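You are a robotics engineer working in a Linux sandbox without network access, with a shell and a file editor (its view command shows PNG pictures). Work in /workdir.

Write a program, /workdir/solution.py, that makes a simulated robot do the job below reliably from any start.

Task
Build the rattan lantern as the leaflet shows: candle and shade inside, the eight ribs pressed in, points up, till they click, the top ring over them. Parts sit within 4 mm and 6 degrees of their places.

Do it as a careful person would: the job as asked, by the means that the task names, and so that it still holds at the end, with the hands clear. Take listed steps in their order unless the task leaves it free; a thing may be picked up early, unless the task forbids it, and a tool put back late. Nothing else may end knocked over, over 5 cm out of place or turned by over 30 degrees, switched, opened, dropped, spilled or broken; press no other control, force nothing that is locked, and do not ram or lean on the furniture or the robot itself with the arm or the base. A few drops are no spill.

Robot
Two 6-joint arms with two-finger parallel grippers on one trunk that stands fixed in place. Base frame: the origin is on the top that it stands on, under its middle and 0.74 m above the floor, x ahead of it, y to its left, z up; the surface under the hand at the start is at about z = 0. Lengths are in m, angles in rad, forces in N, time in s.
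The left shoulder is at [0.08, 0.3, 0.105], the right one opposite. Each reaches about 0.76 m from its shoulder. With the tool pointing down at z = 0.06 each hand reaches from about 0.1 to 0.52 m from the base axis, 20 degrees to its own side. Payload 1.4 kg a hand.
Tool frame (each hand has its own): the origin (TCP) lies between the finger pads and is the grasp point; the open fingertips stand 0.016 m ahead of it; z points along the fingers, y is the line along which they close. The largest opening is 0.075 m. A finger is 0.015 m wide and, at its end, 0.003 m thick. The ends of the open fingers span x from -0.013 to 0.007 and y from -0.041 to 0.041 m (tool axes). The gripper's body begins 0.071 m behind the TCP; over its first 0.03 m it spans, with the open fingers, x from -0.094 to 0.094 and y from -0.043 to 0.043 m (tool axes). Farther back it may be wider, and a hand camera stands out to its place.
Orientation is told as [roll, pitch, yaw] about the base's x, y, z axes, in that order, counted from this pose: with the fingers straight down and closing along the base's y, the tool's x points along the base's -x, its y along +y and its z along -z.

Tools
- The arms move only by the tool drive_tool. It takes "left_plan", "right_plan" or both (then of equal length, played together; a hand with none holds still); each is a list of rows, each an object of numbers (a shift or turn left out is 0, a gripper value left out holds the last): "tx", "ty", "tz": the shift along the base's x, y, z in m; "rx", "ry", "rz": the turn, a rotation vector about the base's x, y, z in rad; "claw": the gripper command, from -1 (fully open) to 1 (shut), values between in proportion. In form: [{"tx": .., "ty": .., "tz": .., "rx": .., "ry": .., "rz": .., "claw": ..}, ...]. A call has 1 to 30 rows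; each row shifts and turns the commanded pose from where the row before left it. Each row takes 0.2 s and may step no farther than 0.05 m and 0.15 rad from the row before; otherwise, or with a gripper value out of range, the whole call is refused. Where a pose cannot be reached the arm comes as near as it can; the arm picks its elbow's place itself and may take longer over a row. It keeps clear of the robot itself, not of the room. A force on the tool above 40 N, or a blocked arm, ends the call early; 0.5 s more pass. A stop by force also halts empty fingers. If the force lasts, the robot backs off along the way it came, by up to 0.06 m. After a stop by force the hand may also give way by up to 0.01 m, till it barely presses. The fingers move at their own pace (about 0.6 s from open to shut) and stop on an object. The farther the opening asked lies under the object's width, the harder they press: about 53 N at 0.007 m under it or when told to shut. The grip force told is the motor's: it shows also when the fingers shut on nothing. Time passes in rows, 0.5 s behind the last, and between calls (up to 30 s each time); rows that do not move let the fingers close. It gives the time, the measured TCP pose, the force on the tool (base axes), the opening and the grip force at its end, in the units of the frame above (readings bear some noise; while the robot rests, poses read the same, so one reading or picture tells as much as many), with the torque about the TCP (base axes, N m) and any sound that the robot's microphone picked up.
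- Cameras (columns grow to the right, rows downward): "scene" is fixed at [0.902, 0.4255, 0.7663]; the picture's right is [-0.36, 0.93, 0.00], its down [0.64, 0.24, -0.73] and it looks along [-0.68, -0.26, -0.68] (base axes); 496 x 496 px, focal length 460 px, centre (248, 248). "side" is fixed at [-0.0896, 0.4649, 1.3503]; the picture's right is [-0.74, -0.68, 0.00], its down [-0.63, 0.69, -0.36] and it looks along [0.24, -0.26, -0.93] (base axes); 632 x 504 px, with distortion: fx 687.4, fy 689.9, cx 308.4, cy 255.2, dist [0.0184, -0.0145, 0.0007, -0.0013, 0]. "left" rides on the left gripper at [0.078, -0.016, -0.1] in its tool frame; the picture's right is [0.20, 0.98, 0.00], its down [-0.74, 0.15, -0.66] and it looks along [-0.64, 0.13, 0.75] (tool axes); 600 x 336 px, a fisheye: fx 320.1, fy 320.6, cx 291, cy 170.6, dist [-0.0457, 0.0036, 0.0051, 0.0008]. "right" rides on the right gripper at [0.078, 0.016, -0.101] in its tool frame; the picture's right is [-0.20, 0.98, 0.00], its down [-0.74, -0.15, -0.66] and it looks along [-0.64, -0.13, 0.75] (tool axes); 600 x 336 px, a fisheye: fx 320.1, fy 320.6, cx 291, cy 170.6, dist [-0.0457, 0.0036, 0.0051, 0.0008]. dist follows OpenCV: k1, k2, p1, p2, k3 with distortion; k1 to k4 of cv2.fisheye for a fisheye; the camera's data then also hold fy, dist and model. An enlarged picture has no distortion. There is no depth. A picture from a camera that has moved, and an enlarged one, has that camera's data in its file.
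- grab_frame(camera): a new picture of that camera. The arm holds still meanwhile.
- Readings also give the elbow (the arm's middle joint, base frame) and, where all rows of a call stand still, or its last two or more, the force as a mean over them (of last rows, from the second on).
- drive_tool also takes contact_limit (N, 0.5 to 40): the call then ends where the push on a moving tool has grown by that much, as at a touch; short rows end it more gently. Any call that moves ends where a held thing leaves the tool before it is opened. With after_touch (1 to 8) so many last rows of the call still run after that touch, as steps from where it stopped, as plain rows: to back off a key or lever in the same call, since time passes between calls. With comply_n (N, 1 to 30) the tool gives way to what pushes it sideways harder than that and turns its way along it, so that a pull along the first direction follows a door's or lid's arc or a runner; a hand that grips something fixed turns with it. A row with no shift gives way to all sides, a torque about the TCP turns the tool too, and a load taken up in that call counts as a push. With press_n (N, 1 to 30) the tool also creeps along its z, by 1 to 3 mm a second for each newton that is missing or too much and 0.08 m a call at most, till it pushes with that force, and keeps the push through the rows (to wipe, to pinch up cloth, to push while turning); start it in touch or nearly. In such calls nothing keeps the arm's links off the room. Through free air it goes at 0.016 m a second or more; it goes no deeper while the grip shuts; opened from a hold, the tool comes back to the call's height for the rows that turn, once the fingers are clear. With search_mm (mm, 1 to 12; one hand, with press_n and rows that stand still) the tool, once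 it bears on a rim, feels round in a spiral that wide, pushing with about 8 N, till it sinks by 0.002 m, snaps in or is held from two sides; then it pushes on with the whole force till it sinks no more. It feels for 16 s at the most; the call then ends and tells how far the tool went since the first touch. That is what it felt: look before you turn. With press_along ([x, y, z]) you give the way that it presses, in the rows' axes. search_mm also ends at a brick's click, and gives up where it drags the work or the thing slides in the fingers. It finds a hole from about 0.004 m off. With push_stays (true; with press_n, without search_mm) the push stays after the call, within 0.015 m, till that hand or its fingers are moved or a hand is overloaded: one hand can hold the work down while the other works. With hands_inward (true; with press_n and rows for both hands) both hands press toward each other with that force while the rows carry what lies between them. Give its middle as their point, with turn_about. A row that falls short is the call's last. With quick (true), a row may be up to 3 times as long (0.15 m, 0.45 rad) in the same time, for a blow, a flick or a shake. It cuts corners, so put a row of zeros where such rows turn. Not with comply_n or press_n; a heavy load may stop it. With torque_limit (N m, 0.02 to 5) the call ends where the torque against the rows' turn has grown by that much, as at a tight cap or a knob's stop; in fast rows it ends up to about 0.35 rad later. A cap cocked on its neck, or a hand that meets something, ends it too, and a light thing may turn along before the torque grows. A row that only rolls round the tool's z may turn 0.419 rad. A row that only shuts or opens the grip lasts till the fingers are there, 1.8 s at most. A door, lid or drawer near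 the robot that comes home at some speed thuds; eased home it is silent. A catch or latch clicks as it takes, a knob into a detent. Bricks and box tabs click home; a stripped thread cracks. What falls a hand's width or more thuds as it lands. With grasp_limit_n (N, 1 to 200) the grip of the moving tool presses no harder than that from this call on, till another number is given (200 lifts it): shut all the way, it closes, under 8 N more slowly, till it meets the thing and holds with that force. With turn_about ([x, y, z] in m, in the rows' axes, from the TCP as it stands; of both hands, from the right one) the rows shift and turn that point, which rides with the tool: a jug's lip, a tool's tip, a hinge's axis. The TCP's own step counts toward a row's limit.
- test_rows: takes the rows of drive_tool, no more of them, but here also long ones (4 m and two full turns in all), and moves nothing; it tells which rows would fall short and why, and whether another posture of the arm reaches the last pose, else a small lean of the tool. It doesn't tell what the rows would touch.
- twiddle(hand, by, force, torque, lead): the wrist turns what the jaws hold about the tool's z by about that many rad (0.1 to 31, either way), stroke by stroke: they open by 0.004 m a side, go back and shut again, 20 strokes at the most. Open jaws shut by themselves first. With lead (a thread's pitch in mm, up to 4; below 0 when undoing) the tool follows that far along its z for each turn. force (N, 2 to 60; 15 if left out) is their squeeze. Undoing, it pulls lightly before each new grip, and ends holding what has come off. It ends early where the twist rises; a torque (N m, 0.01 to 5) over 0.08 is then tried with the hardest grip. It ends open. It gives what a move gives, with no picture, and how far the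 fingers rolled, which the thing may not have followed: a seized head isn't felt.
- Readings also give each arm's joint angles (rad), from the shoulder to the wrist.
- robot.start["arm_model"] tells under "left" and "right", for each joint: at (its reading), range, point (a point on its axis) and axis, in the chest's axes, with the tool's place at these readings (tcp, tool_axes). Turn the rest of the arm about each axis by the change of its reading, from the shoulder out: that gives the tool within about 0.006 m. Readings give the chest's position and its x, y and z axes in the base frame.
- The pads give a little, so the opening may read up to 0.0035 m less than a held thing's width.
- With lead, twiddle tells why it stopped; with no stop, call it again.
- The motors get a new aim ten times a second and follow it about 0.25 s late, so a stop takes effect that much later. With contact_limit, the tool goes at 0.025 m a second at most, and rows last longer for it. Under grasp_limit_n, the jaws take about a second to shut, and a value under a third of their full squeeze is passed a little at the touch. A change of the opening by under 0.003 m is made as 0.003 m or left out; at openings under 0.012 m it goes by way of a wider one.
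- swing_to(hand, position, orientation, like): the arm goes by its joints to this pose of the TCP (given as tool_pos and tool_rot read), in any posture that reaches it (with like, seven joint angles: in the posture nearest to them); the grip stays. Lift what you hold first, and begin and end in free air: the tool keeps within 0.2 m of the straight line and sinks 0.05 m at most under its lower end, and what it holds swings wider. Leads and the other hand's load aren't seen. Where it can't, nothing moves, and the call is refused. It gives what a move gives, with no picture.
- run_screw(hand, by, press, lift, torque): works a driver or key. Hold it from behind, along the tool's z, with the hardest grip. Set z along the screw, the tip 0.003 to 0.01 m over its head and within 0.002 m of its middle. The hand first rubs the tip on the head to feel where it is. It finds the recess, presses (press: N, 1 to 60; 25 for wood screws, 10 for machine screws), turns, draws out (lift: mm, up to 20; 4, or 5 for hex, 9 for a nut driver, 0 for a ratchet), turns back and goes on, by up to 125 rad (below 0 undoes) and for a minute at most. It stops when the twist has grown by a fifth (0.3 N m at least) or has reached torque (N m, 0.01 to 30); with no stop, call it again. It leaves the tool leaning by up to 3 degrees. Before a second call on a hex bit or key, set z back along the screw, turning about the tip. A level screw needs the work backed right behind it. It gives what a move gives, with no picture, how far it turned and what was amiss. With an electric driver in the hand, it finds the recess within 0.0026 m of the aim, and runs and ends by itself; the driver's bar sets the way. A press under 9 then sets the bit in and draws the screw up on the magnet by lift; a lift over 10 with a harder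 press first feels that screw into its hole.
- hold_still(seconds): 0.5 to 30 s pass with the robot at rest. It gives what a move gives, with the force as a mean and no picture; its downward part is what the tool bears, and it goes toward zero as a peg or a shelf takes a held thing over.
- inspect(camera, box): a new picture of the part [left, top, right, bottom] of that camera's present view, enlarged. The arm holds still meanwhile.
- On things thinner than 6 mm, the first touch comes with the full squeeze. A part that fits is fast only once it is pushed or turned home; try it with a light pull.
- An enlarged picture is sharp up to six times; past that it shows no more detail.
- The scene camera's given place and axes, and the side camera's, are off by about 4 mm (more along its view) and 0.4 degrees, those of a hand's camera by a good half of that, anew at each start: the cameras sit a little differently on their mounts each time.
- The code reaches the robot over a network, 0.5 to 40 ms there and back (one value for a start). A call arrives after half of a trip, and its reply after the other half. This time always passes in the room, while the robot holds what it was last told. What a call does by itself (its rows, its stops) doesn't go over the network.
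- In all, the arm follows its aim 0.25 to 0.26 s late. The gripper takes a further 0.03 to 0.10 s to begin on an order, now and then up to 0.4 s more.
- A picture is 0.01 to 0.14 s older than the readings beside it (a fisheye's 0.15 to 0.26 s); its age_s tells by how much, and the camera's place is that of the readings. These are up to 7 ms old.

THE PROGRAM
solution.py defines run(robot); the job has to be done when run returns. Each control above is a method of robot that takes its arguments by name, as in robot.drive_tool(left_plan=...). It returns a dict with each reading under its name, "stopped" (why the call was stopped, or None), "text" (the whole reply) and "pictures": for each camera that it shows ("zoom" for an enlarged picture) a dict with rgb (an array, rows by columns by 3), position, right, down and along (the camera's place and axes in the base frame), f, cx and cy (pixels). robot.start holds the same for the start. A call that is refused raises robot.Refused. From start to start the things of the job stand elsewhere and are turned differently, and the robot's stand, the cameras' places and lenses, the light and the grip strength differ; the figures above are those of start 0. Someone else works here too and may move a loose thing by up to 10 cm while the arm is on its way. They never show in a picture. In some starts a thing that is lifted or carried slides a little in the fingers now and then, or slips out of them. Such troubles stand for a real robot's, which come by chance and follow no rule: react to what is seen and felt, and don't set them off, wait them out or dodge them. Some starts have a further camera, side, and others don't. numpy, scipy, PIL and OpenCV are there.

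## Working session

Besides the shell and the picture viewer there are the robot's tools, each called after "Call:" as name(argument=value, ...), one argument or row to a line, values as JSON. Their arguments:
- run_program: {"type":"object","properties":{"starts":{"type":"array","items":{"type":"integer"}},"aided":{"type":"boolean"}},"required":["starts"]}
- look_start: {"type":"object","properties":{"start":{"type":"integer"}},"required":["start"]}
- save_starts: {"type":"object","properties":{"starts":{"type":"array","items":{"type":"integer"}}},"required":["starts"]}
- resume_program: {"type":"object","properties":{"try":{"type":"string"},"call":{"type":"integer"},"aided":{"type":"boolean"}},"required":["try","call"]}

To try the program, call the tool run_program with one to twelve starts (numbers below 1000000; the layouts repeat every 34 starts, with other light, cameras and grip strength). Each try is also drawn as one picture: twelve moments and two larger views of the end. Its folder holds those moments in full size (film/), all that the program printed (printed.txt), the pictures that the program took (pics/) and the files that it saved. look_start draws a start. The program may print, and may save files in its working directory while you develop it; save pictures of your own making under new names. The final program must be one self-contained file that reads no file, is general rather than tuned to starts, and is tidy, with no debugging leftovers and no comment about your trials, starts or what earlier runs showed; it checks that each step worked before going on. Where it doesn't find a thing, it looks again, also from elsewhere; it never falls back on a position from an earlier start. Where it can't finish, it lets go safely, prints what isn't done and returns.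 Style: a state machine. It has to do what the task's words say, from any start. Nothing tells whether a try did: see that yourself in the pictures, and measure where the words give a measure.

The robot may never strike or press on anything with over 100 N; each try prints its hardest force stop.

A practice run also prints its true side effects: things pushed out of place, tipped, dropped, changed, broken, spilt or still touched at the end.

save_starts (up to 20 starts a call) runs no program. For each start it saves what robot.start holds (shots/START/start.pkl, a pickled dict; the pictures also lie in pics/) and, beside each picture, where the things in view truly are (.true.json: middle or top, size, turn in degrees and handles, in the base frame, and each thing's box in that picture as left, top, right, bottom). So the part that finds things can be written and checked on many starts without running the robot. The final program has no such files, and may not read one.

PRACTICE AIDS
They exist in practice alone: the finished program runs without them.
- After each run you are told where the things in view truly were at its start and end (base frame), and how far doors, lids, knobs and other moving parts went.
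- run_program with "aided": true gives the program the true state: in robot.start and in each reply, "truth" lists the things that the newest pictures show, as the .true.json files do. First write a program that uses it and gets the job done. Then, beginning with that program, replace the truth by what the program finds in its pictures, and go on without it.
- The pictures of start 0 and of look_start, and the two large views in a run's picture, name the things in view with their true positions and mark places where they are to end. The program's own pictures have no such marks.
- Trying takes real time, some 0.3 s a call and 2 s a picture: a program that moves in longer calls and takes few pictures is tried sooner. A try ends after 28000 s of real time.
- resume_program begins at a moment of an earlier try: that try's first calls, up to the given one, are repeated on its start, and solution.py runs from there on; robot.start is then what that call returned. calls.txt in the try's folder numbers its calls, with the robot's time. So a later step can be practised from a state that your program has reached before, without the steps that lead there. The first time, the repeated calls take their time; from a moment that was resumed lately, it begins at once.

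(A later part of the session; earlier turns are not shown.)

```bash
cd /workdir; ls; wc -l src/*.py dev/*.py; cat build.sh; cat src/a_geom.py src/b1_space.py src/b2_parts.py
```

```text
build.sh
dev
pics
runs
shots
solution.py
src
start0
state
v
  129 src/a_geom.py
   70 src/b1_space.py
   39 src/b2_parts.py
  264 src/b_view.py
  167 src/c_arm.py
  248 src/d_rig.py
   21 dev/cam.py
   33 dev/e1.py
   47 dev/e10.py
   68 dev/e2.py
   30 dev/e3.py
   24 dev/e4.py
   28 dev/e5.py
   23 dev/e6.py
   29 dev/e7.py
   32 dev/e8.py
   17 dev/e9.py
   69 dev/fit0.py
   26 dev/fit1.py
   32 dev/fit2.py
   29 dev/fit3.py
   31 dev/fit4.py
   40 dev/kin.py
   54 dev/lib.py
   19 dev/ov.py
   14 dev/ov2.py
   11 dev/show.py
   13 dev/t1.py
   18 dev/t2.py
   16 dev/t3.py
   23 dev/t4.py
   31 dev/t5.py
   61 dev/x_common.py
 1756 total
#!/bin/bash
# usage: build.sh [extra files appended]
cd /workdir; cat src/*.py "$@" > solution.py
import cv2
import numpy as np

AHEAD, LEFT, UP = np.eye(3)
TOOL_DOWN = np.diag([-1.0, 1.0, -1.0])
CROSSING = -np.cross(np.eye(3)[:, None], np.eye(3)).reshape(3, 9)
rad = np.radians
norm = np.linalg.norm


# ---------------------------------------------------------------- geometry

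def turn(v):
    """Rotation matrix of a rotation vector, or of each in an array."""
    v = np.asarray(v, float)
    if v.ndim == 1:
        return cv2.Rodrigues(v)[0]
    angle, K = norm(v, axis=-1)[..., None, None], skew(unit(v))
    return np.eye(3) + np.sin(angle) * K + (1 - np.cos(angle)) * K @ K


def about(axis, angle):
    return turn(np.asarray(angle, float)[..., None] * axis)


def turn_of(R):
    """Rotation vector of a rotation matrix."""
    v = np.array([R[2, 1] - R[1, 2], R[0, 2] - R[2, 0], R[1, 0] - R[0, 1]]) / 2
    s, c = norm(v), (np.trace(R) - 1) / 2
    if c < -0.99:
        return cv2.Rodrigues(R)[0].ravel()
    return v if s < 1e-9 else v * np.arctan2(s, c) / s


def from_rpy(rpy):
    return about(UP, rpy[2]) @ about(LEFT, rpy[1]) @ about(AHEAD, rpy[0]) @ TOOL_DOWN


def squared_up(M):
    U, _, V = np.linalg.svd(np.asarray(M, float))
    return U @ V


def unit(v):
    return v / (norm(v, axis=-1, keepdims=True) + 1e-12)


def skew(v):
    return (v @ CROSSING).reshape(v.shape + (3,))


def heading(a):
    a = np.asarray(a, float)
    return np.stack([np.cos(a), np.sin(a), 0 * a], -1)


def bearing(v):
    return np.arctan2(v[..., 1], v[..., 0])


def wrap(a, period=2 * np.pi):
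    return (a + period / 2) % period - period / 2


def swing(a, b):
    """The least rotation that takes direction a to direction b."""
    return about(unit(np.cross(a, b + 1e-9)), angle_between(a, b))


def angle_between(a, b):
    return np.arctan2(norm(np.cross(a, b), axis=-1), (a * b).sum(-1))


def grid(*ranges):
    """Every combination of these values, as flat arrays."""
    return [a.ravel() for a in np.meshgrid(*ranges, indexing="ij")]


class Pose:
    """A place p with axes R (columns), or an array of such."""

    def __init__(self, p, R=np.eye(3)):
        self.p, self.R = np.array(p, float), R
        if self.p.shape[:-1] != R.shape[:-2]:
            shape = np.broadcast_shapes(self.p.shape[:-1], R.shape[:-2])
            self.p, self.R = np.broadcast_to(p, shape + (3,)), np.broadcast_to(R, shape + (3, 3))

    def __matmul__(self, other):
        return Pose(self.p + (self.R @ other.p[..., None])[..., 0], self.R @ other.R)

    def __getitem__(self, index):
        return Pose(self.p[index], self.R[index])

    @property
    def inverse(self):
        return Pose(-(self.p[..., None, :] @ self.R)[..., 0, :], self.R.swapaxes(-1, -2))

    @property
    def z(self):
        return self.R[..., 2]

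    @property
    def tilt(self):
        return angle_between(self.z, UP)

    def at(self, local):
        local = np.asarray(local, float)
        return (self.p if local.ndim == 1 else self.p[..., None, :]) + local @ self.R.swapaxes(-1, -2)

    def local(self, points):
        return (np.asarray(points, float) - self.p) @ self.R

    def shifted(self, d):
        return Pose(self.p + d, self.R)

    def nudged(self, x):
        return Pose(self.p + x[..., :3], turn(x[..., 3:]) @ self.R)

    def gap(self, other):
        """The shift and turn that take this pose to the other."""
        return np.concatenate([other.p - self.p, turn_of(other.R @ self.R.T)])


def tool_axes(azimuth, lean, roll=0.0, sideways=0.0):
    """Fingers down, rolled, then leaned so that they point forward along the azimuth."""
    return (about(UP, azimuth) @ about(-LEFT, lean) @ about(AHEAD, sideways) @ about(UP, roll)
            @ TOOL_DOWN)


# ---------------------------------------------------------------- solids
# Each tells how far points lie from it, and which points it hides from an eye.

class Drum:
    """A cylinder along its pose's z, or with a bore a tube."""

    def __init__(self, pose, radius, low, high, bore=None):
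        self.pose, self.radius, self.low, self.high, self.bore = pose, radius, low, high, bore

    def distance(self, points):
        local = self.pose.local(points)
        r = np.hypot(local[..., 0], local[..., 1])
        out = r - self.radius if self.bore is None else np.maximum(r - self.radius, self.bore - r)
        beyond = np.maximum(self.low - local[..., 2], local[..., 2] - self.high)
        return np.where((out > 0) & (beyond > 0), np.hypot(out, beyond), np.maximum(out, beyond))

    def hides(self, points, eye):
        start = self.pose.local(points)
        ray = self.pose.local(eye) - start
        ends = (np.array([self.low, self.high]) - start[..., 2:]) / (ray[..., 2:] + 1e-12)
        enter, leave = np.maximum(ends.min(-1), 0), np.minimum(ends.max(-1), 1)

        def radius_at(t):
            return norm(start[..., :2] + t[..., None] * ray[..., :2], axis=-1)

        nearest = -(start * ray)[..., :2].sum(-1) / ((ray[..., :2] ** 2).sum(-1) + 1e-12)
        crossing = (leave > enter) & (radius_at(np.clip(nearest, enter, leave)) < self.radius)
        return crossing & (np.maximum(radius_at(enter), radius_at(leave)) > (self.bore or 0))


class Block:
    def __init__(self, pose, low, high):
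        self.pose, self.corners = pose, np.array([low, high], float)

    def distance(self, points):
        local = self.pose.local(points)
        out = np.maximum(self.corners[0] - local, local - self.corners[1])
        return norm(np.maximum(out, 0), axis=-1) + np.minimum(out.max(-1), 0)

    def hides(self, points, eye):
        start = self.pose.local(points)
        ray = self.pose.local(eye) - start + 1e-12
        first, second = ((corner - start) / ray for corner in self.corners)
        enter, leave = np.minimum(first, second).max(-1), np.maximum(first, second).min(-1)
        return np.minimum(leave, 1) > np.maximum(enter, 0)


class Balls:
    def __init__(self, centres, radii):
        self.centres, self.radii = centres, radii

    def squares(self, points):
        return ((points ** 2).sum(-1, keepdims=True) - 2 * points @ self.centres.T
                + (self.centres ** 2).sum(1))

    def distance(self, points):
        return (np.sqrt(np.abs(self.squares(points))) - self.radii).min(-1)

    def hides(self, points, eye):
        """The last stretch to the eye is left out: that is the camera's own housing."""
        ray, length = unit(eye - points), norm(eye - points, axis=-1, keepdims=True)
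        along = ray @ self.centres.T - (ray * points).sum(-1, keepdims=True)
        t = np.clip(along, 0, length - 0.04)
        return (self.squares(points) - 2 * t * along + t * t < (self.radii + 0.003) ** 2).any(-1)


def hidden_by(solids, points, eye):
    return np.any([solid.hides(points, eye) for solid in solids], axis=0)


# ---------------------------------------------------------------- the kit's parts
# Each part's pose is the middle of its underside, with z along its axis.

BOARD = 0.009
BASE_RADIUS, BASE_HEIGHT = 0.074, 0.0215
COLLAR_INNER, COLLAR_OUTER, COLLAR_HEIGHT = 0.0239, 0.0384, 0.0057
HOLE_CIRCLE, BASE_HOLE, RING_HOLE = 0.057, 0.00625, 0.0068
HOLES = HOLE_CIRCLE * heading(np.arange(8) * np.pi / 4)
RING_RADIUS, RING_INNER, RING_HEIGHT = 0.0735, 0.036, 0.016
SHADE_RADIUS, SHADE_HEIGHT = 0.046, 0.105
CANDLE_RADIUS, CANDLE_HEIGHT, FLAME_TOP = 0.023, 0.058, 0.075
RIB_RADIUS, RIB_LENGTH, RIB_SHOULDER, RIB_BAND = 0.006, 0.149, 0.138, (0.031, 0.043)


def base_shape(pose, eye):
    top, rim = BASE_HEIGHT, BASE_HEIGHT + COLLAR_HEIGHT
    edges = [circle(pose, BASE_HOLE, top, 16, LIGHT, 1, 0.0002, centre=hole) for hole in HOLES]
    return edges + [arc(pose, COLLAR_OUTER, rim, 48, eye, False, RED, -1),
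                    arc(pose, COLLAR_INNER, rim, 32, eye, True, RED, 1),
                    arc(pose, BASE_RADIUS - 0.0002, top - 0.0007, 64, eye, False, WARM, -1),
                    arc(pose, BASE_RADIUS, 0.0006, 48, eye, True, WARM, -1, 0.0005)]




def level_arc(pose, radius, height, eye, upward, channel, sign, slack=0.0003):
    """The near half of a circle round a rod, as an edge that is crossed along the rod."""
    edge = arc(pose, radius, height, 20, eye, True, channel, sign, slack)
    return Edge(edge.points, edge.along, upward * pose.z, channel, sign, slack)


def rib_shape(pose, eye):
    low, high = RIB_BAND
    edges = flanks(pose, RIB_RADIUS, 0.002, low - 0.002, 10, eye, RED, -1, 0.0002)
    edges += flanks(pose, RIB_RADIUS, high + 0.003, 0.09, 10, eye, RED, -1, 0.0003)
    edges += flanks(pose, RIB_RADIUS, 0.093, RIB_SHOULDER, 10, eye, RED, -1, 0.0003)
    return edges + [level_arc(pose, RIB_RADIUS, low, eye, 1, RED, -1),
                    level_arc(pose, RIB_RADIUS, high, eye, 1, RED, 1),
                    level_arc(pose, RIB_RADIUS - 0.0003, 0.0, eye, 1, RED, 1, 0.0005)]
```

```bash
cd /workdir; cat src/b_view.py
```

```text
# ---------------------------------------------------------------- pictures

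LIGHT, RED, WARM, WHITE = range(4)
CHANNELS = np.array([[0.5, 0.5, 0], [2.5, -2.5, 0], [1.2, 0.3, -1.5], [0, 0, 1]], np.float32)


def camera_pose(picture):
    axes = np.transpose([picture["right"], picture["down"], picture["along"]])
    return Pose(picture["position"], squared_up(axes))


def sample(image, uv):
    """The image's values at an array of places."""
    flat = np.asarray(uv, np.float32).reshape(-1, 2)
    count = len(flat)
    flat = np.resize(flat, (count // 1024 + 1, 1024, 2))
    values = cv2.remap(image, flat, None, cv2.INTER_LINEAR, borderMode=cv2.BORDER_REPLICATE)
    return values.reshape(-1, *image.shape[2:])[:count].reshape(uv.shape[:-1] + image.shape[2:])


class Lens:
    def __init__(self, picture):
        self.size = np.array(picture["rgb"].shape[1::-1])
        self.f = np.array([picture["f"], picture.get("fy", picture["f"])])
        self.centre = np.array([picture["cx"], picture["cy"]]) - 0.5
        self.dist, self.model = picture.get("dist"), picture.get("model")

    def project(self, local):
        xy, z, k = local[..., :2], local[..., 2:], self.dist
        if self.model == "fisheye":
            r = norm(xy, axis=-1, keepdims=True) + 1e-12
            t = np.minimum(np.arctan2(r, z), 1.4)
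            xy = xy / r * t * np.polyval([k[3], k[2], k[1], k[0], 1], t * t)
        else:
            xy = xy / np.maximum(z, 1e-3)
            if k is not None:
                r2 = np.minimum((xy ** 2).sum(-1, keepdims=True), 1.5)
                slant = np.array([k[3], k[2]])
                xy = (xy * (np.polyval([k[4], k[1], k[0], 1], r2) + 2 * (xy @ slant)[..., None])
                      + r2 * slant)
        return xy * self.f + self.centre

    def ray(self, uv):
        """About the direction in which a pixel looks."""
        xy = (uv - self.centre) / self.f
        r = norm(xy, axis=-1, keepdims=True)
        t = r if self.model == "fisheye" else np.arctan(r)
        return np.concatenate([unit(xy) * np.sin(t), np.cos(t)], -1)

    def inside(self, uv, margin=2):
        return ((uv >= margin) & (uv <= self.size - 1 - margin)).all(-1)


class View:
    """A picture with the best guess of its camera's pose and that guess's covariance."""

    def __init__(self, name, picture, pose, doubt, angles=None):
        self.name, self.pose, self.doubt, self.angles = name, pose, doubt, angles
        self.rgb, self.lens = picture["rgb"], Lens(picture)
        self.log = np.log(cv2.GaussianBlur(self.rgb.astype(np.float32), (0, 0), 0.6) + 8)
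        self.slope_maps = {}

    def project(self, points, pose=None):
        return self.lens.project((pose or self.pose).local(points))

    def pixels_per_metre(self, point):
        across = unit(np.cross(point - self.pose.p, self.pose.R[:, 1]))
        return norm(self.project(point + 1e-3 * across) - self.project(point)) * 1e3

    def slopes(self, channel, blur):
        """A channel's gradient, scaled so that a step of height h reads h."""
        blur = 2 ** (round(2 * np.log2(max(blur, 1.0))) / 2)
        if (channel, blur) not in self.slope_maps:
            smooth = cv2.GaussianBlur(self.log @ CHANNELS[channel], (0, 0), blur)
            gain = 2.5 * np.hypot(blur, 1.0)
            self.slope_maps[channel, blur] = np.dstack(np.gradient(smooth)[::-1]) * np.float32(gain)
        return self.slope_maps[channel, blur]


# ---------------------------------------------------------------- fitting outlines

class Edge:
    """Points of an outline, across which a channel rises (sign 1) or falls (-1) outward."""

    def __init__(self, points, along, outward, channel, sign, slack=0.0003):
        self.points, self.channel, self.sign, self.slack = points, channel, sign, slack
        self.along = np.broadcast_to(along, points.shape)
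        self.outward = np.broadcast_to(outward, points.shape)

    def only(self, keep):
        return Edge(self.points[keep], self.along[keep], self.outward[keep],
                    self.channel, self.sign, self.slack)


def circle(pose, radius, height, count, *look, centre=(0, 0)):
    out = heading(np.arange(count) * 2 * np.pi / count)
    points = pose.at(radius * out + [centre[0], centre[1], height])
    return Edge(points, np.cross(UP, out) @ pose.R.T, out @ pose.R.T, *look)


def arc(pose, radius, height, count, eye, near, *look):
    """The part of a circle that faces the eye (near) or lies behind the cylinder."""
    edge = circle(pose, radius, height, count, *look)
    facing = (edge.outward * unit(eye - edge.points)).sum(1)
    return edge.only(facing > 0.1 if near else facing < -0.1)


def flanks(pose, radius, low, high, count, eye, *look):
    """The two straight sides of a cylinder as the eye sees them."""
    local = pose.local(eye)
    spread = np.arccos(min(radius / norm(local[:2]), 0.99))
    heights = np.linspace(low, high, count)[:, None] * UP
    return [Edge(pose.at(radius * out + heights), pose.z, pose.R @ out, *look)
            for out in heading(bearing(local) + np.array([-spread, spread]))]


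def root_of(covariance):
    values, vectors = np.linalg.eigh(covariance)
    return vectors * np.sqrt(np.maximum(values, 0))


def spread_of(xy=0.0, z=0.0, tilt=0.0, spin=0.0):
    return np.diag([xy, xy, z, tilt, tilt, spin]) ** 2


def lever_of(points, centre):
    """How points move with a shift and a turn about the centre."""
    turning = np.cross(np.eye(3)[:, None], points - centre).transpose(1, 2, 0)
    return np.concatenate([np.broadcast_to(np.eye(3), turning.shape), turning], 2)


class Trace:
    """An edge as it should appear in one view, linear in the unknowns of a fit."""

    def __init__(self, index, view, edge, eye, motion):
        self.index, self.view, self.edge = index, view, edge
        self.uv = view.project(edge.points, eye)
        moved = view.project(edge.points + 1e-5 * np.eye(3)[:, None], eye)
        gain = ((moved - self.uv) / 1e-5).transpose(1, 2, 0)
        along = unit(np.einsum("nij,nj->ni", gain, edge.along))
        normal = along[:, ::-1] * [1, -1]
        side = np.einsum("ni,nij,nj->n", normal, gain, edge.outward)
        self.normal = normal * (edge.sign * np.sign(side))[:, None]
        self.scale = norm(np.einsum("ni,nij->nj", normal, gain), axis=1).mean()
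        self.J = gain @ motion

    def contrast(self, uv, blur):
        slopes = sample(self.view.slopes(self.edge.channel, blur), uv)
        return (slopes * self.normal).sum(-1) * self.view.lens.inside(uv)

    def scores(self, steps, blur):
        shifts = (steps @ self.J.reshape(-1, steps.shape[1]).T).reshape(len(steps), -1, 2)
        contrast = self.contrast(self.uv + shifts, blur * self.scale)
        return np.maximum(np.tanh(contrast / 0.2), -0.3).sum(1)

    def offsets(self, width):
        """Per point, how far off (in metres) the best edge lies, and its contrast."""
        pixels = max(width * self.scale, 2.5)
        s = np.linspace(-pixels, pixels, 21)
        profile = self.contrast(self.uv + s[:, None, None] * self.normal, pixels / 4)
        k = np.clip((profile * (1 - 0.4 * (s / pixels) ** 2)[:, None]).argmax(0), 1, 19)
        before, peak, after = (profile[k + d, np.arange(len(k))] for d in (-1, 0, 1))
        fine = (before - after) / np.minimum(2 * (before - 2 * peak + after), -1e-9)
        offset = (s[k] + np.clip(fine, -2, 2) * (s[1] - s[0])) / self.scale
        return offset, np.where(np.abs(fine) < 2, peak, 0)


class Fit:
    """Finds a shape's pose in some views, while the cameras may shift within their doubt.

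    shape(pose, eye) lists the edges that an eye at that place sees, and hidden(points, eye)
    tells which of their points lie behind other things.
    """

    def __init__(self, views, shape, pose, doubt, hidden=None, grain=0.003):
        self.views, self.shape, self.hidden, self.guess = views, shape, hidden, pose
        self.roots = [root_of(doubt)] + [root_of(view.doubt) for view in views]
        self.u = np.zeros(6 * len(self.roots))
        self.search(grain)
        for width in (0.7, 0.4, 0.25, 0.2):
            self.refine(width * grain)
        self.pose = self.poses()[0]

    def poses(self):
        guesses = [self.guess] + [view.pose for view in self.views]
        return [guess.nudged(root @ u)
                for guess, root, u in zip(guesses, self.roots, self.u.reshape(-1, 6))]

    def traces(self):
        pose, *eyes = self.poses()
        found = []
        for k, (view, eye) in enumerate(zip(self.views, eyes)):
            for edge in self.shape(pose, eye.p):
                keep = view.lens.inside(view.project(edge.points, eye))
                if self.hidden is not None:
                    keep &= ~self.hidden(edge.points, eye.p)
                if keep.sum() < 3:
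                    continue
                edge = edge.only(keep)
                motion = np.zeros((len(edge.points), 3, len(self.u)))
                motion[..., :6] = lever_of(edge.points, pose.p) @ self.roots[0]
                motion[..., 6 * k + 6:6 * k + 12] = -lever_of(edge.points, eye.p) @ self.roots[k + 1]
                found.append(Trace(k, view, edge, eye, motion))
        return found

    def search(self, grain):
        """Draw many poses, keep those that the edges favour, and narrow down on them."""
        random = np.random.default_rng(0)
        cloud = random.standard_normal((3000, len(self.u))) * 1.2
        for blur, kept in ((1.0, 60), (0.7, 30), (0.5, 15), (0.35, 8), (0.25, 1)):
            traces = self.traces()
            if not traces:
                return
            count = sum(len(trace.uv) for trace in traces)
            steps = cloud - self.u
            merit = sum(trace.scores(steps, blur * grain) for trace in traces) / count
            best = cloud[np.argsort(0.002 * (cloud ** 2).sum(1) - merit)[:kept]]
            self.u = best[0]
            across = np.vstack([np.einsum("ni,nij->nj", t.normal, t.J) / t.scale for t in traces])
            stiffness = across.T @ across / count / (0.35 * blur * grain) ** 2
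            jitter = root_of(np.linalg.inv(stiffness + 4 * np.eye(len(self.u))))
            noise = random.standard_normal((900, len(self.u))) @ jitter.T
            cloud = np.vstack([best, best[np.arange(900) % kept] + noise])

    def refine(self, width):
        traces, size = self.traces(), len(self.u)
        self.H, self.b = np.zeros((size, size)), np.zeros(size)
        self.seen, self.expected = np.zeros(len(self.views)), np.zeros(len(self.views))
        if traces:
            rows, offsets, weights, widths, owner = [], [], [], [], []
            for t in traces:
                offset, contrast = t.offsets(width)
                slack = np.hypot(t.edge.slack, 0.5 / t.scale)
                rows.append(np.einsum("ni,nij->nj", t.normal, t.J) / t.scale)
                offsets.append(offset)
                clear = np.clip(contrast / 0.05 - 1, 0, 1)
                weights.append([clear, clear * min(1, 8 / len(offset)) / slack ** 2])
                widths.append(np.full(len(offset), max(width / 2, slack)))
                owner.append(np.full(len(offset), t.index))
            rows, offsets, widths, owner = map(np.concatenate, (rows, offsets, widths, owner))
            clear, weights = np.concatenate(weights, axis=1)
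            step = np.zeros(size)
            for _ in range(4):
                misfit = (offsets - rows @ step) / widths
                w = weights / (1 + misfit ** 2) ** 2
                self.H, pull = (rows.T * w) @ rows, (rows.T * w) @ offsets
                step = np.linalg.solve(self.H + np.eye(size), pull - self.u)
            self.b = pull + self.H @ self.u
            self.u = self.u + step
            self.seen = np.bincount(owner, clear * (np.abs(misfit) < 1.5), len(self.views))
            self.expected = np.bincount(owner, minlength=len(self.views))
        firmness = self.H + np.eye(size)
        self.doubt = self.roots[0] @ np.linalg.inv(firmness)[:6, :6] @ self.roots[0].T
        self.eye_doubts = [root @ np.linalg.inv(firmness[k:k + 6, k:k + 6]) @ root.T
                           for k, root in zip(range(6, size, 6), self.roots[1:])]
        self.support = self.seen.sum() / max(self.expected.sum(), 1)

    def sighting(self):
        """What the only view alone says of its camera: a pose and its information."""
        H, back = self.H[6:, 6:], np.linalg.inv(self.roots[1])
        u = np.linalg.solve(H + 1e-3 * np.eye(6), self.b[6:])
        return self.views[0].pose.nudged(self.roots[1] @ u), back.T @ H @ back
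```

```bash
cd /workdir; cat src/c_arm.py src/d_rig.py
```

```text
# ---------------------------------------------------------------- arm model

class Linkage:
    """An arm's plain geometry, for many poses at once: a turntable, three hinges in a plane,
    a wrist that swings out of that plane, and a roll."""

    STRAIGHT = np.array([0, 0, 0, 0, np.pi / 2, 0])

    def __init__(self, chain):
        tool, P, A = chain.walk(self.STRAIGHT)
        self.limits = chain.limits
        self.signs = np.sign(A[range(6), [2, 1, 1, 1, 0, 2]])
        self.foot = P[0] * [1, 1, 0]
        wrist = np.array([P[5, 0], P[5, 1], P[4, 2]])
        self.tool = Pose(tool.p - wrist)
        links = np.diff([self.foot, P[1], P[2], P[3], wrist], axis=0)
        self.links = links[:, 2] + 1j * links[:, 0]

    def forward(self, q):
        """The hand's pose, and the places of shoulder, elbow, forearm's end and wrist."""
        a = (q - self.STRAIGHT) * self.signs
        pitch = np.cumsum(a[..., :4] * [0, 1, 1, 1], -1)
        plane = np.cumsum(self.links * np.exp(1j * pitch), -1)[..., None]
        joints = self.foot + plane.real * UP + plane.imag * heading(a[..., :1])
        R = (about(UP, a[..., 0]) @ about(LEFT, pitch[..., 3]) @ about(AHEAD, a[..., 4])
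             @ about(UP, a[..., 5]))
        return Pose(joints[..., 3, :], R) @ self.tool, joints

    def inverse(self, hand):
        """The angles for a hand's pose, and the room that is left to the joints' ends."""
        wrist = (hand @ self.tool.inverse).p - self.foot
        azimuth = bearing(wrist)
        R = about(-UP, azimuth) @ hand.R
        pitch = np.arctan2(R[..., 0, 2], R[..., 2, 2])
        post, upper, fore, last = self.links
        span = wrist[..., 2] + 1j * norm(wrist[..., :2], axis=-1) - post - last * np.exp(1j * pitch)
        cosine = (abs(span) ** 2 - abs(upper) ** 2 - abs(fore) ** 2) / (2 * abs(upper * fore))
        bend = np.arccos(np.clip(cosine, -1, 1))
        elbow = bend - np.angle(fore / upper)
        shoulder = np.angle(span / (upper + fore * np.exp(1j * elbow)))
        a = [azimuth, shoulder, elbow, wrap(pitch - shoulder - elbow),
             -np.arcsin(np.clip(R[..., 1, 2], -1, 1)), np.arctan2(R[..., 1, 0], R[..., 1, 1])]
        q = self.STRAIGHT + np.stack(a, -1) * self.signs
        room = np.minimum(q - self.limits[:, 0], self.limits[:, 1] - q).min(-1)
        return q, np.minimum(room, bend - 0.35)


class Chain:
    """One arm's kinematics: as the motors read it, and as the pictures show it to be.

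    The errors are, per joint, a small shift and turn of its axis, a zero offset, a gain
    and a sag under gravity, and last the shift and turn of the camera on its mount.
    """

    MASSES = (1.3, 1.0, 0.4, 0.9)
    SPREAD = np.r_[[0.008] * 3, [0.007] * 3, ([0.0015] * 3 + [0.005] * 3) * 5,
                   [0.02, 0.02, 0.02, 0.04, 0.04, 0.04], [0.008] * 6,
                   [0.0, 0.002, 0.002, 0.005, 0.005, 0.005], [0.002] * 3, [0.005] * 3]
    PLAY = np.array([0.0004] * 3 + [0.0015] * 3)

    def __init__(self, start, side):
        model, chest = start["arm_model"][side], np.array(start["chest position"])
        self.used = [i for i, (low, high) in enumerate(model["range"]) if high > low]
        self.rest = np.array(model["at"])[self.used]
        self.limits = np.array(model["range"])[self.used]
        self.points = np.array(model["point"])[self.used] + chest
        self.axes = unit(np.array(model["axis"])[self.used])
        self.tool = Pose(model["tcp"] + chest, squared_up(np.transpose(model["tool_axes"])))
        self.given_mount = self.tool.inverse @ camera_pose(start["pictures"][side])
        self.errors = np.zeros(len(self.SPREAD))
        self.doubt = np.diag(self.SPREAD ** 2)
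        self.sightings = []

    def walk(self, q, shifts=None):
        """Tool pose, joint points and joint axes at these angles."""
        R, t = np.eye(3), np.zeros(3)
        points, axes = np.empty((6, 3)), np.empty((6, 3))
        for i in range(6):
            point = self.points[i]
            if shifts is not None:
                bent = R @ turn(shifts[i, 3:])
                t, R = t + R @ (point + shifts[i, :3]) - bent @ point, bent
            points[i], axes[i] = R @ point + t, R @ self.axes[i]
            R = R @ turn(self.axes[i] * (q[i] - self.rest[i]))
            t = points[i] - R @ point
        return Pose(t, R) @ self.tool, points, axes

    def read(self, q):
        return self.walk(q)[0]

    def gravity(self, q):
        tool, P, A = self.walk(q)
        middles = np.array([(P[1] + P[2]) / 2, (P[2] + P[3]) / 2, P[4], tool.p - 0.12 * tool.z])
        weights = 9.81 * np.array(self.MASSES) * (np.arange(6)[:, None] <= [1, 2, 3, 5])
        lever = ((middles[None] - P[:, None]) * weights[..., None]).sum(1)
        return A[:, 1] * lever[:, 0] - A[:, 0] * lever[:, 1]

    def bent(self, q):
        e = self.errors
        return self.walk(q + e[36:42] + e[42:48] * (q - self.rest) + e[48:54] * self.gravity(q),
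                         e[:36].reshape(6, 6))

    def hand(self, q):
        return self.bent(q)[0]

    @property
    def mount(self):
        return self.given_mount.nudged(self.errors[54:])

    def camera(self, q):
        """The camera's pose, and how its shift and turn depend on the errors."""
        hand, P, A = self.bent(q)
        eye = hand @ self.mount
        J = np.zeros((6, len(self.errors)))
        for i in range(6):
            link = self.link_axes(q, i)
            J[:3, 6 * i:6 * i + 3] = J[3:, 6 * i + 3:6 * i + 6] = link
            J[:3, 6 * i + 3:6 * i + 6] = -skew(eye.p - P[i]) @ link
        J[:, 36:42] = np.vstack([np.cross(A, eye.p - P).T, A.T])
        J[:, 42:48] = J[:, 36:42] * (q - self.rest)
        J[:, 48:54] = J[:, 36:42] * self.gravity(q)
        J[:3, 54:57] = J[3:, 57:60] = hand.R
        return eye, J

    def link_axes(self, q, joint):
        R = np.eye(3)
        for i in range(joint):
            R = R @ turn(self.axes[i] * (q[i] - self.rest[i]))
        return R

    def camera_doubt(self, q):
        eye, J = self.camera(q)
        return eye, J @ self.doubt @ J.T + np.diag(self.PLAY ** 2)

    def learn(self, q, eye, firmness):
        """Take in that at angles q the camera was seen at this pose, with this information."""
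        play = np.diag(self.PLAY ** 2)
        self.sightings.append((q, eye, firmness @ np.linalg.inv(np.eye(6) + play @ firmness)))
        s = self.SPREAD
        for _ in range(2):
            H, b = np.eye(len(s)), np.zeros(len(s))
            for angles, seen, weight in self.sightings:
                expected, J = self.camera(angles)
                H += (J * s).T @ weight @ (J * s)
                b += (J * s).T @ weight @ (expected.gap(seen) + J @ self.errors)
            inverse = np.linalg.inv(H)
            self.errors = s * (inverse @ b)
        self.doubt = inverse * np.outer(s, s)

    def solve(self, goal, q, true=True, margin=0.0):
        """Angles near q that bring the hand to the goal, or None."""
        scale = np.array([1, 1, 1, 0.25, 0.25, 0.25])
        low, high = self.limits[:, 0] + margin, self.limits[:, 1] - margin
        for _ in range(25):
            hand, P, A = self.bent(q) if true else self.walk(q)
            miss = hand.gap(goal) * scale
            if np.abs(miss).max() < 1e-5:
                return q
            J = np.vstack([np.cross(A, hand.p - P).T, A.T]) * scale[:, None]
            step = np.linalg.solve(J.T @ J + 2e-5 * np.eye(6), J.T @ miss)
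            moved = np.clip(q + step * min(1, 0.6 / np.abs(step).max()), low, high)
            if np.abs(moved - q).max() < 1e-5:
                break
            q = moved
        return None


# ---------------------------------------------------------------- driving and looking

OPEN_WIDTH = 0.075
ROW_KEYS = ("tx", "ty", "tz", "rx", "ry", "rz")

# Balls that fill a finger (x, z, radius) and the rest of the hand (x, y, z, radius), in mm.
FINGER = np.array([(-2, 14, 2), (5, 14, 2), (-10, 4, 2.5), (-2, 4, 2.5), (5, 4, 2.5),
                   (-20, -7, 3), (-8, -7, 3), (4, -7, 3), (-31, -19, 4), (-19, -19, 4),
                   (-8, -19, 4), (3, -19, 4), (-43, -34, 7), (-28, -34, 7), (-13, -34, 7),
                   (1, -34, 7), (-60, -54, 12), (-32, -54, 12), (-4, -54, 12), (-85, -63, 12)]) / 1e3
PALM = np.array([(x, y, -80, 14) for x in (-82, -56, -30, -5) for y in (-31, 0, 31)]
                + [(-44, 0, z, 32) for z in (-110, -145, -180)] + [(-82, 0, -100, 18)]) / 1e3


class Trouble(Exception):
    """A step did not go as planned; the text tells what was seen or felt."""


class Arm:
    """Poses here are true ones; only aim and reading are in the motors' terms."""

    def __init__(self, rig, side):
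        self.rig, self.side = rig, side
        self.chain = Chain(rig.robot.start, side)
        self.linkage = Linkage(self.chain)
        self.foot = self.linkage.foot
        cube = self.chain.mount.at([0, 0, -0.011])
        stalk = np.linspace([-0.015, 0, -0.125], cube, 8)
        self.palm = np.vstack([PALM, np.c_[stalk, [0.006] * 7 + [0.02]]])
        self.load = np.zeros((0, 4))
        self.note(rig.robot.start)
        self.aim = self.reading

    def note(self, reply):
        side = self.side
        self.reading = Pose(reply[side + "_tool_pos"], from_rpy(reply[side + "_tool_rot"]))
        self.width, self.force = reply[side + "_grip_width"], np.array(reply[side + "_force"])
        q = np.array(reply[side + "_joint angles"])[self.chain.used]
        exact = self.chain.solve(self.reading, q, true=False, margin=-0.05)
        self.q = q if exact is None else exact

    @property
    def hand(self):
        return self.chain.hand(self.q)

    def azimuth(self, point):
        return bearing(point - self.foot)

    def hand_balls(self, width=None):
        """The hand as balls (x, y, z, radius) in its own frame."""
        x, z, r = FINGER.T
        y = (self.width if width is None else width) / 2 + r
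        return np.vstack([np.c_[x, y, z, r], np.c_[x, -y, z, r], self.palm])

    def balls(self, hands, width=None, load=None):
        """The arm with its hand and load as balls, for each of these hand poses."""
        joints = self.linkage.forward(self.linkage.inverse(hands)[0])[1]
        shoulder, elbow, knuckle, wrist = np.moveaxis(joints, -2, 0)
        motor = wrist + 0.066 * unit(np.cross(wrist - knuckle, np.cross(UP, wrist - self.foot)))
        links = [*np.linspace(elbow, knuckle, 6), *np.linspace(shoulder, elbow, 5)[2:4], motor]
        own = np.vstack([self.hand_balls(width), self.load if load is None else load])
        return (np.concatenate([np.stack(links, -2), hands.at(own[:, :3])], -2),
                np.r_[[0.058] + [0.046] * 8, own[:, 3]])

    def solid(self):
        return Balls(*self.balls(self.hand))

    def clearance(self, hands, solids, width=None, load=None):
        """For each hand pose, the least gap to the solids, the other arm and the arm's own foot."""
        centres, radii = self.balls(hands, width, load)
        solids = solids + [self.rig.other(self).solid()]
        gaps = np.min([solid.distance(centres) for solid in solids], axis=0) - radii
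        own = Drum(Pose(self.foot), 0.06, 0, 0.25).distance(centres[..., 9:, :]) - radii[9:]
        return np.minimum(gaps.min(-1), own.min(-1))

    def angles_for(self, hand):
        q = self.chain.solve(hand, self.linkage.inverse(hand)[0])
        if q is None:
            raise Trouble(f"the {self.side} arm cannot reach a pose")
        return q

    def send(self, aims, opening=None, **options):
        """Command these read poses, one a row; the reply of the last call."""
        rows = []
        for aim in aims:
            rows.append(dict(zip(ROW_KEYS, map(float, self.aim.gap(aim)))))
            self.aim = aim
        if opening is not None:
            rows[0]["claw"] = float(np.clip(1 - 2 * opening / OPEN_WIDTH, -1, 1))
        for first in range(0, len(rows), 30):
            plan = {self.side + "_plan": rows[first:first + 30]}
            reply = self.rig.note(self.rig.robot.drive_tool(**plan, **options))
            if reply["stopped"] or "out of reach" in reply["text"]:
                self.aim = self.reading
                break
        return reply

    def grip(self, opening, **options):
        return self.send([self.aim], opening, **options)

    def move(self, *goals, step=0.025, opening=None, **options):
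        """Go in straight lines through these poses."""
        aims = [self.aim]
        for goal in goals:
            start = aims[-1]
            gap = start.gap(self.chain.read(self.angles_for(goal)))
            count = int(max(norm(gap[:3]) / step, norm(gap[3:]) / min(0.12, 6 * step))) + 1
            aims += [start.nudged(gap * k / count) for k in range(1, count + 1)]
        return self.send(aims[1:], opening, **options)

    def route(self, goal, solids, width=None):
        """Hand poses between which the joints can sweep freely to the goal, or None."""
        start, end = self.linkage.inverse(self.hand)[0], self.linkage.inverse(goal)[0]
        low, high = self.linkage.limits.T + [[0.1], [-0.1]]

        def gaps(angles):
            return self.clearance(self.linkage.forward(angles)[0], solids, width)

        at_ends = gaps(np.array([start, end]))

        def free(corners):
            way = np.vstack([np.linspace(a, b, int(np.abs(b - a).max() / 0.04) + 2)
                             for a, b in zip(corners, corners[1:])])
            off = np.abs(way[:, None] - [start, end]).max(-1)
            wanted = np.minimum((at_ends - 0.003 + 0.04 * off).min(-1), 0.025)
            return all((gaps(way[k::4]) > wanted[k::4]).all() for k in range(min(4, len(way))))

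        random = np.random.default_rng(1)
        for trial in range(300):
            scatter = (0.12 + trial / 400) * np.array([1, 1, 1, 1, 0.6, 0.6])
            vias = [start + (end - start) * t + scatter * random.standard_normal(6)
                    for t in ([0.5], [0.1, 0.9])[trial % 2] if trial]
            vias = [np.clip(via, low, high) for via in vias]
            if free([start, *vias, end]):
                return [self.linkage.forward(via)[0] for via in vias] + [goal]
        return None

    def travel(self, goal, solids, opening=None):
        """Go to the goal round the solids."""
        stops = self.route(goal, solids, max(self.width, opening or 0))
        if stops is None:
            raise Trouble(f"the {self.side} arm has no free way")
        aims, start = [], self.q
        for end in map(self.angles_for, stops):
            hands = self.linkage.forward(np.linspace(start, end, 9))[0]
            gaps = np.array([hands[k].gap(hands[k + 1]) for k in range(8)])
            count = int(8 * max(norm(gaps[:, :3], axis=1).max() / 0.04,
                                norm(gaps[:, 3:], axis=1).max() / 0.12)) + 1
            shares = np.r_[0.4, np.arange(1, count), count - 0.3, count] / count
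            aims += [self.chain.read(start + (end - start) * t) for t in shares]
            start = end
        reply = self.send(aims, opening)
        if reply["stopped"]:
            raise Trouble(f"the {self.side} arm was stopped on its way: {reply['stopped']}")

    def vantages(self, needed, welcome, solids, distance, elevation, unlike=(), count=12000):
        """Hand poses from which its camera sees the needed points, the best first.

        It counts to see the welcome points too, to be near the given distance and elevation,
        and to look from another side than the eyes in unlike.
        """
        random = np.random.default_rng(len(self.chain.sightings))
        points, middle = np.vstack([needed, welcome]), np.mean(needed, axis=0)
        lens, mount = self.rig.lenses[self.side], self.chain.mount
        far = distance * np.exp(random.normal(0, 0.2, count))
        high = np.clip(random.normal(elevation, 0.25, count), 0.15, 1.55)
        around, spin = random.uniform(-np.pi, np.pi, (2, count))
        out = np.cos(high)[:, None] * heading(around) + np.sin(high)[:, None] * UP
        rays = lens.ray(random.uniform([0.2, 0.12], [0.8, 0.4], (count, 2)) * lens.size)
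        eyes = Pose(middle + far[:, None] * out, about(out, spin) @ swing(rays, -out))
        hands = eyes @ mount.inverse
        angles, room = self.linkage.inverse(hands)
        cost = (2 * np.log(far / distance) ** 2 + (high - elevation) ** 2
                + 0.05 * np.abs(angles - self.q).sum(-1) + 0.05 * (angles[:, 4] - np.pi / 2) ** 2)
        for eye in unlike:
            cost += (out @ unit(eye - middle)) ** 4
        keep = np.flatnonzero(room > 0.12)
        keep = keep[np.argsort(cost[keep])[:1200]]
        hands, eyes, cost = hands[keep], eyes[keep], cost[keep]
        local = hands.inverse.at(points)
        own = np.vstack([self.hand_balls(), self.load])
        seen = (lens.inside(lens.project(mount.local(local)), 12)
                & ~Balls(own[:, :3], own[:, 3]).hides(local, mount.p)
                & ~hidden_by(solids + [self.rig.other(self).solid()], points, eyes.p[:, None]))
        cost += 4 * (1 - seen[:, :len(needed)].mean(1)) + 1 - seen.mean(1)
        best = np.argsort(cost)[:400]
        best = best[self.clearance(hands[best], solids) > 0.03]
        return [(cost[k], hands[k]) for k in best[:5]]


class Rig:
    """The robot with its two arms and its cameras."""

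    def __init__(self, robot):
        self.robot = robot
        self.arms = {side: Arm(self, side) for side in ("left", "right")}
        pictures = robot.start["pictures"]
        self.lenses = {name: Lens(picture) for name, picture in pictures.items()}
        self.fixed = {name: (camera_pose(picture), spread_of(0.005, 0.005, 0.007, 0.007))
                      for name, picture in pictures.items() if name not in self.arms}

    def other(self, arm):
        return self.arms["left" if arm.side == "right" else "right"]

    def note(self, reply):
        for arm in self.arms.values():
            arm.note(reply)
        return reply

    def eye(self, name):
        if name in self.fixed:
            return self.fixed[name]
        arm = self.arms[name]
        return arm.chain.camera_doubt(arm.q)

    def view(self, name, picture):
        angles = self.arms[name].q if name in self.arms else None
        return View(name, picture, *self.eye(name), angles)

    def frame(self, name):
        return self.view(name, self.robot.grab_frame(camera=name)["pictures"][name])

    def zoom(self, name, points, margin=0.01):
        """An enlarged view of the space round these points; None if that is out of sight."""
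        eye, lens = self.eye(name)[0], self.lenses[name]
        cloud = np.reshape(points, (-1, 1, 3)) + margin * np.vstack([np.eye(3), -np.eye(3)])
        local = eye.local(cloud.reshape(-1, 3))
        uv = lens.project(local[local[:, 2] > 0.02])
        if lens.inside(uv).sum() < 0.25 * len(local):
            return None
        low, high = np.maximum(uv.min(0), 0), np.minimum(uv.max(0), lens.size)
        side = np.minimum(max((high - low).max(), lens.size.max() / 6), lens.size)
        low = np.clip((low + high - side) / 2, 0, lens.size - side)
        box = [int(v) for v in (*low, *(low + side))]
        return self.view(name, self.robot.inspect(camera=name, box=box)["pictures"]["zoom"])

    def learn(self, fit):
        """Better a camera's pose from a fit of its one view to something that is known."""
        view = fit.views[0]
        eye, firmness = fit.sighting()
        if view.name in self.arms:
            self.arms[view.name].chain.learn(view.angles, eye, firmness)
        else:
            pose, doubt = self.fixed[view.name]
            doubt = np.linalg.inv(np.linalg.inv(doubt) + firmness)
            self.fixed[view.name] = pose.nudged(doubt @ firmness @ pose.gap(eye)), doubt
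```

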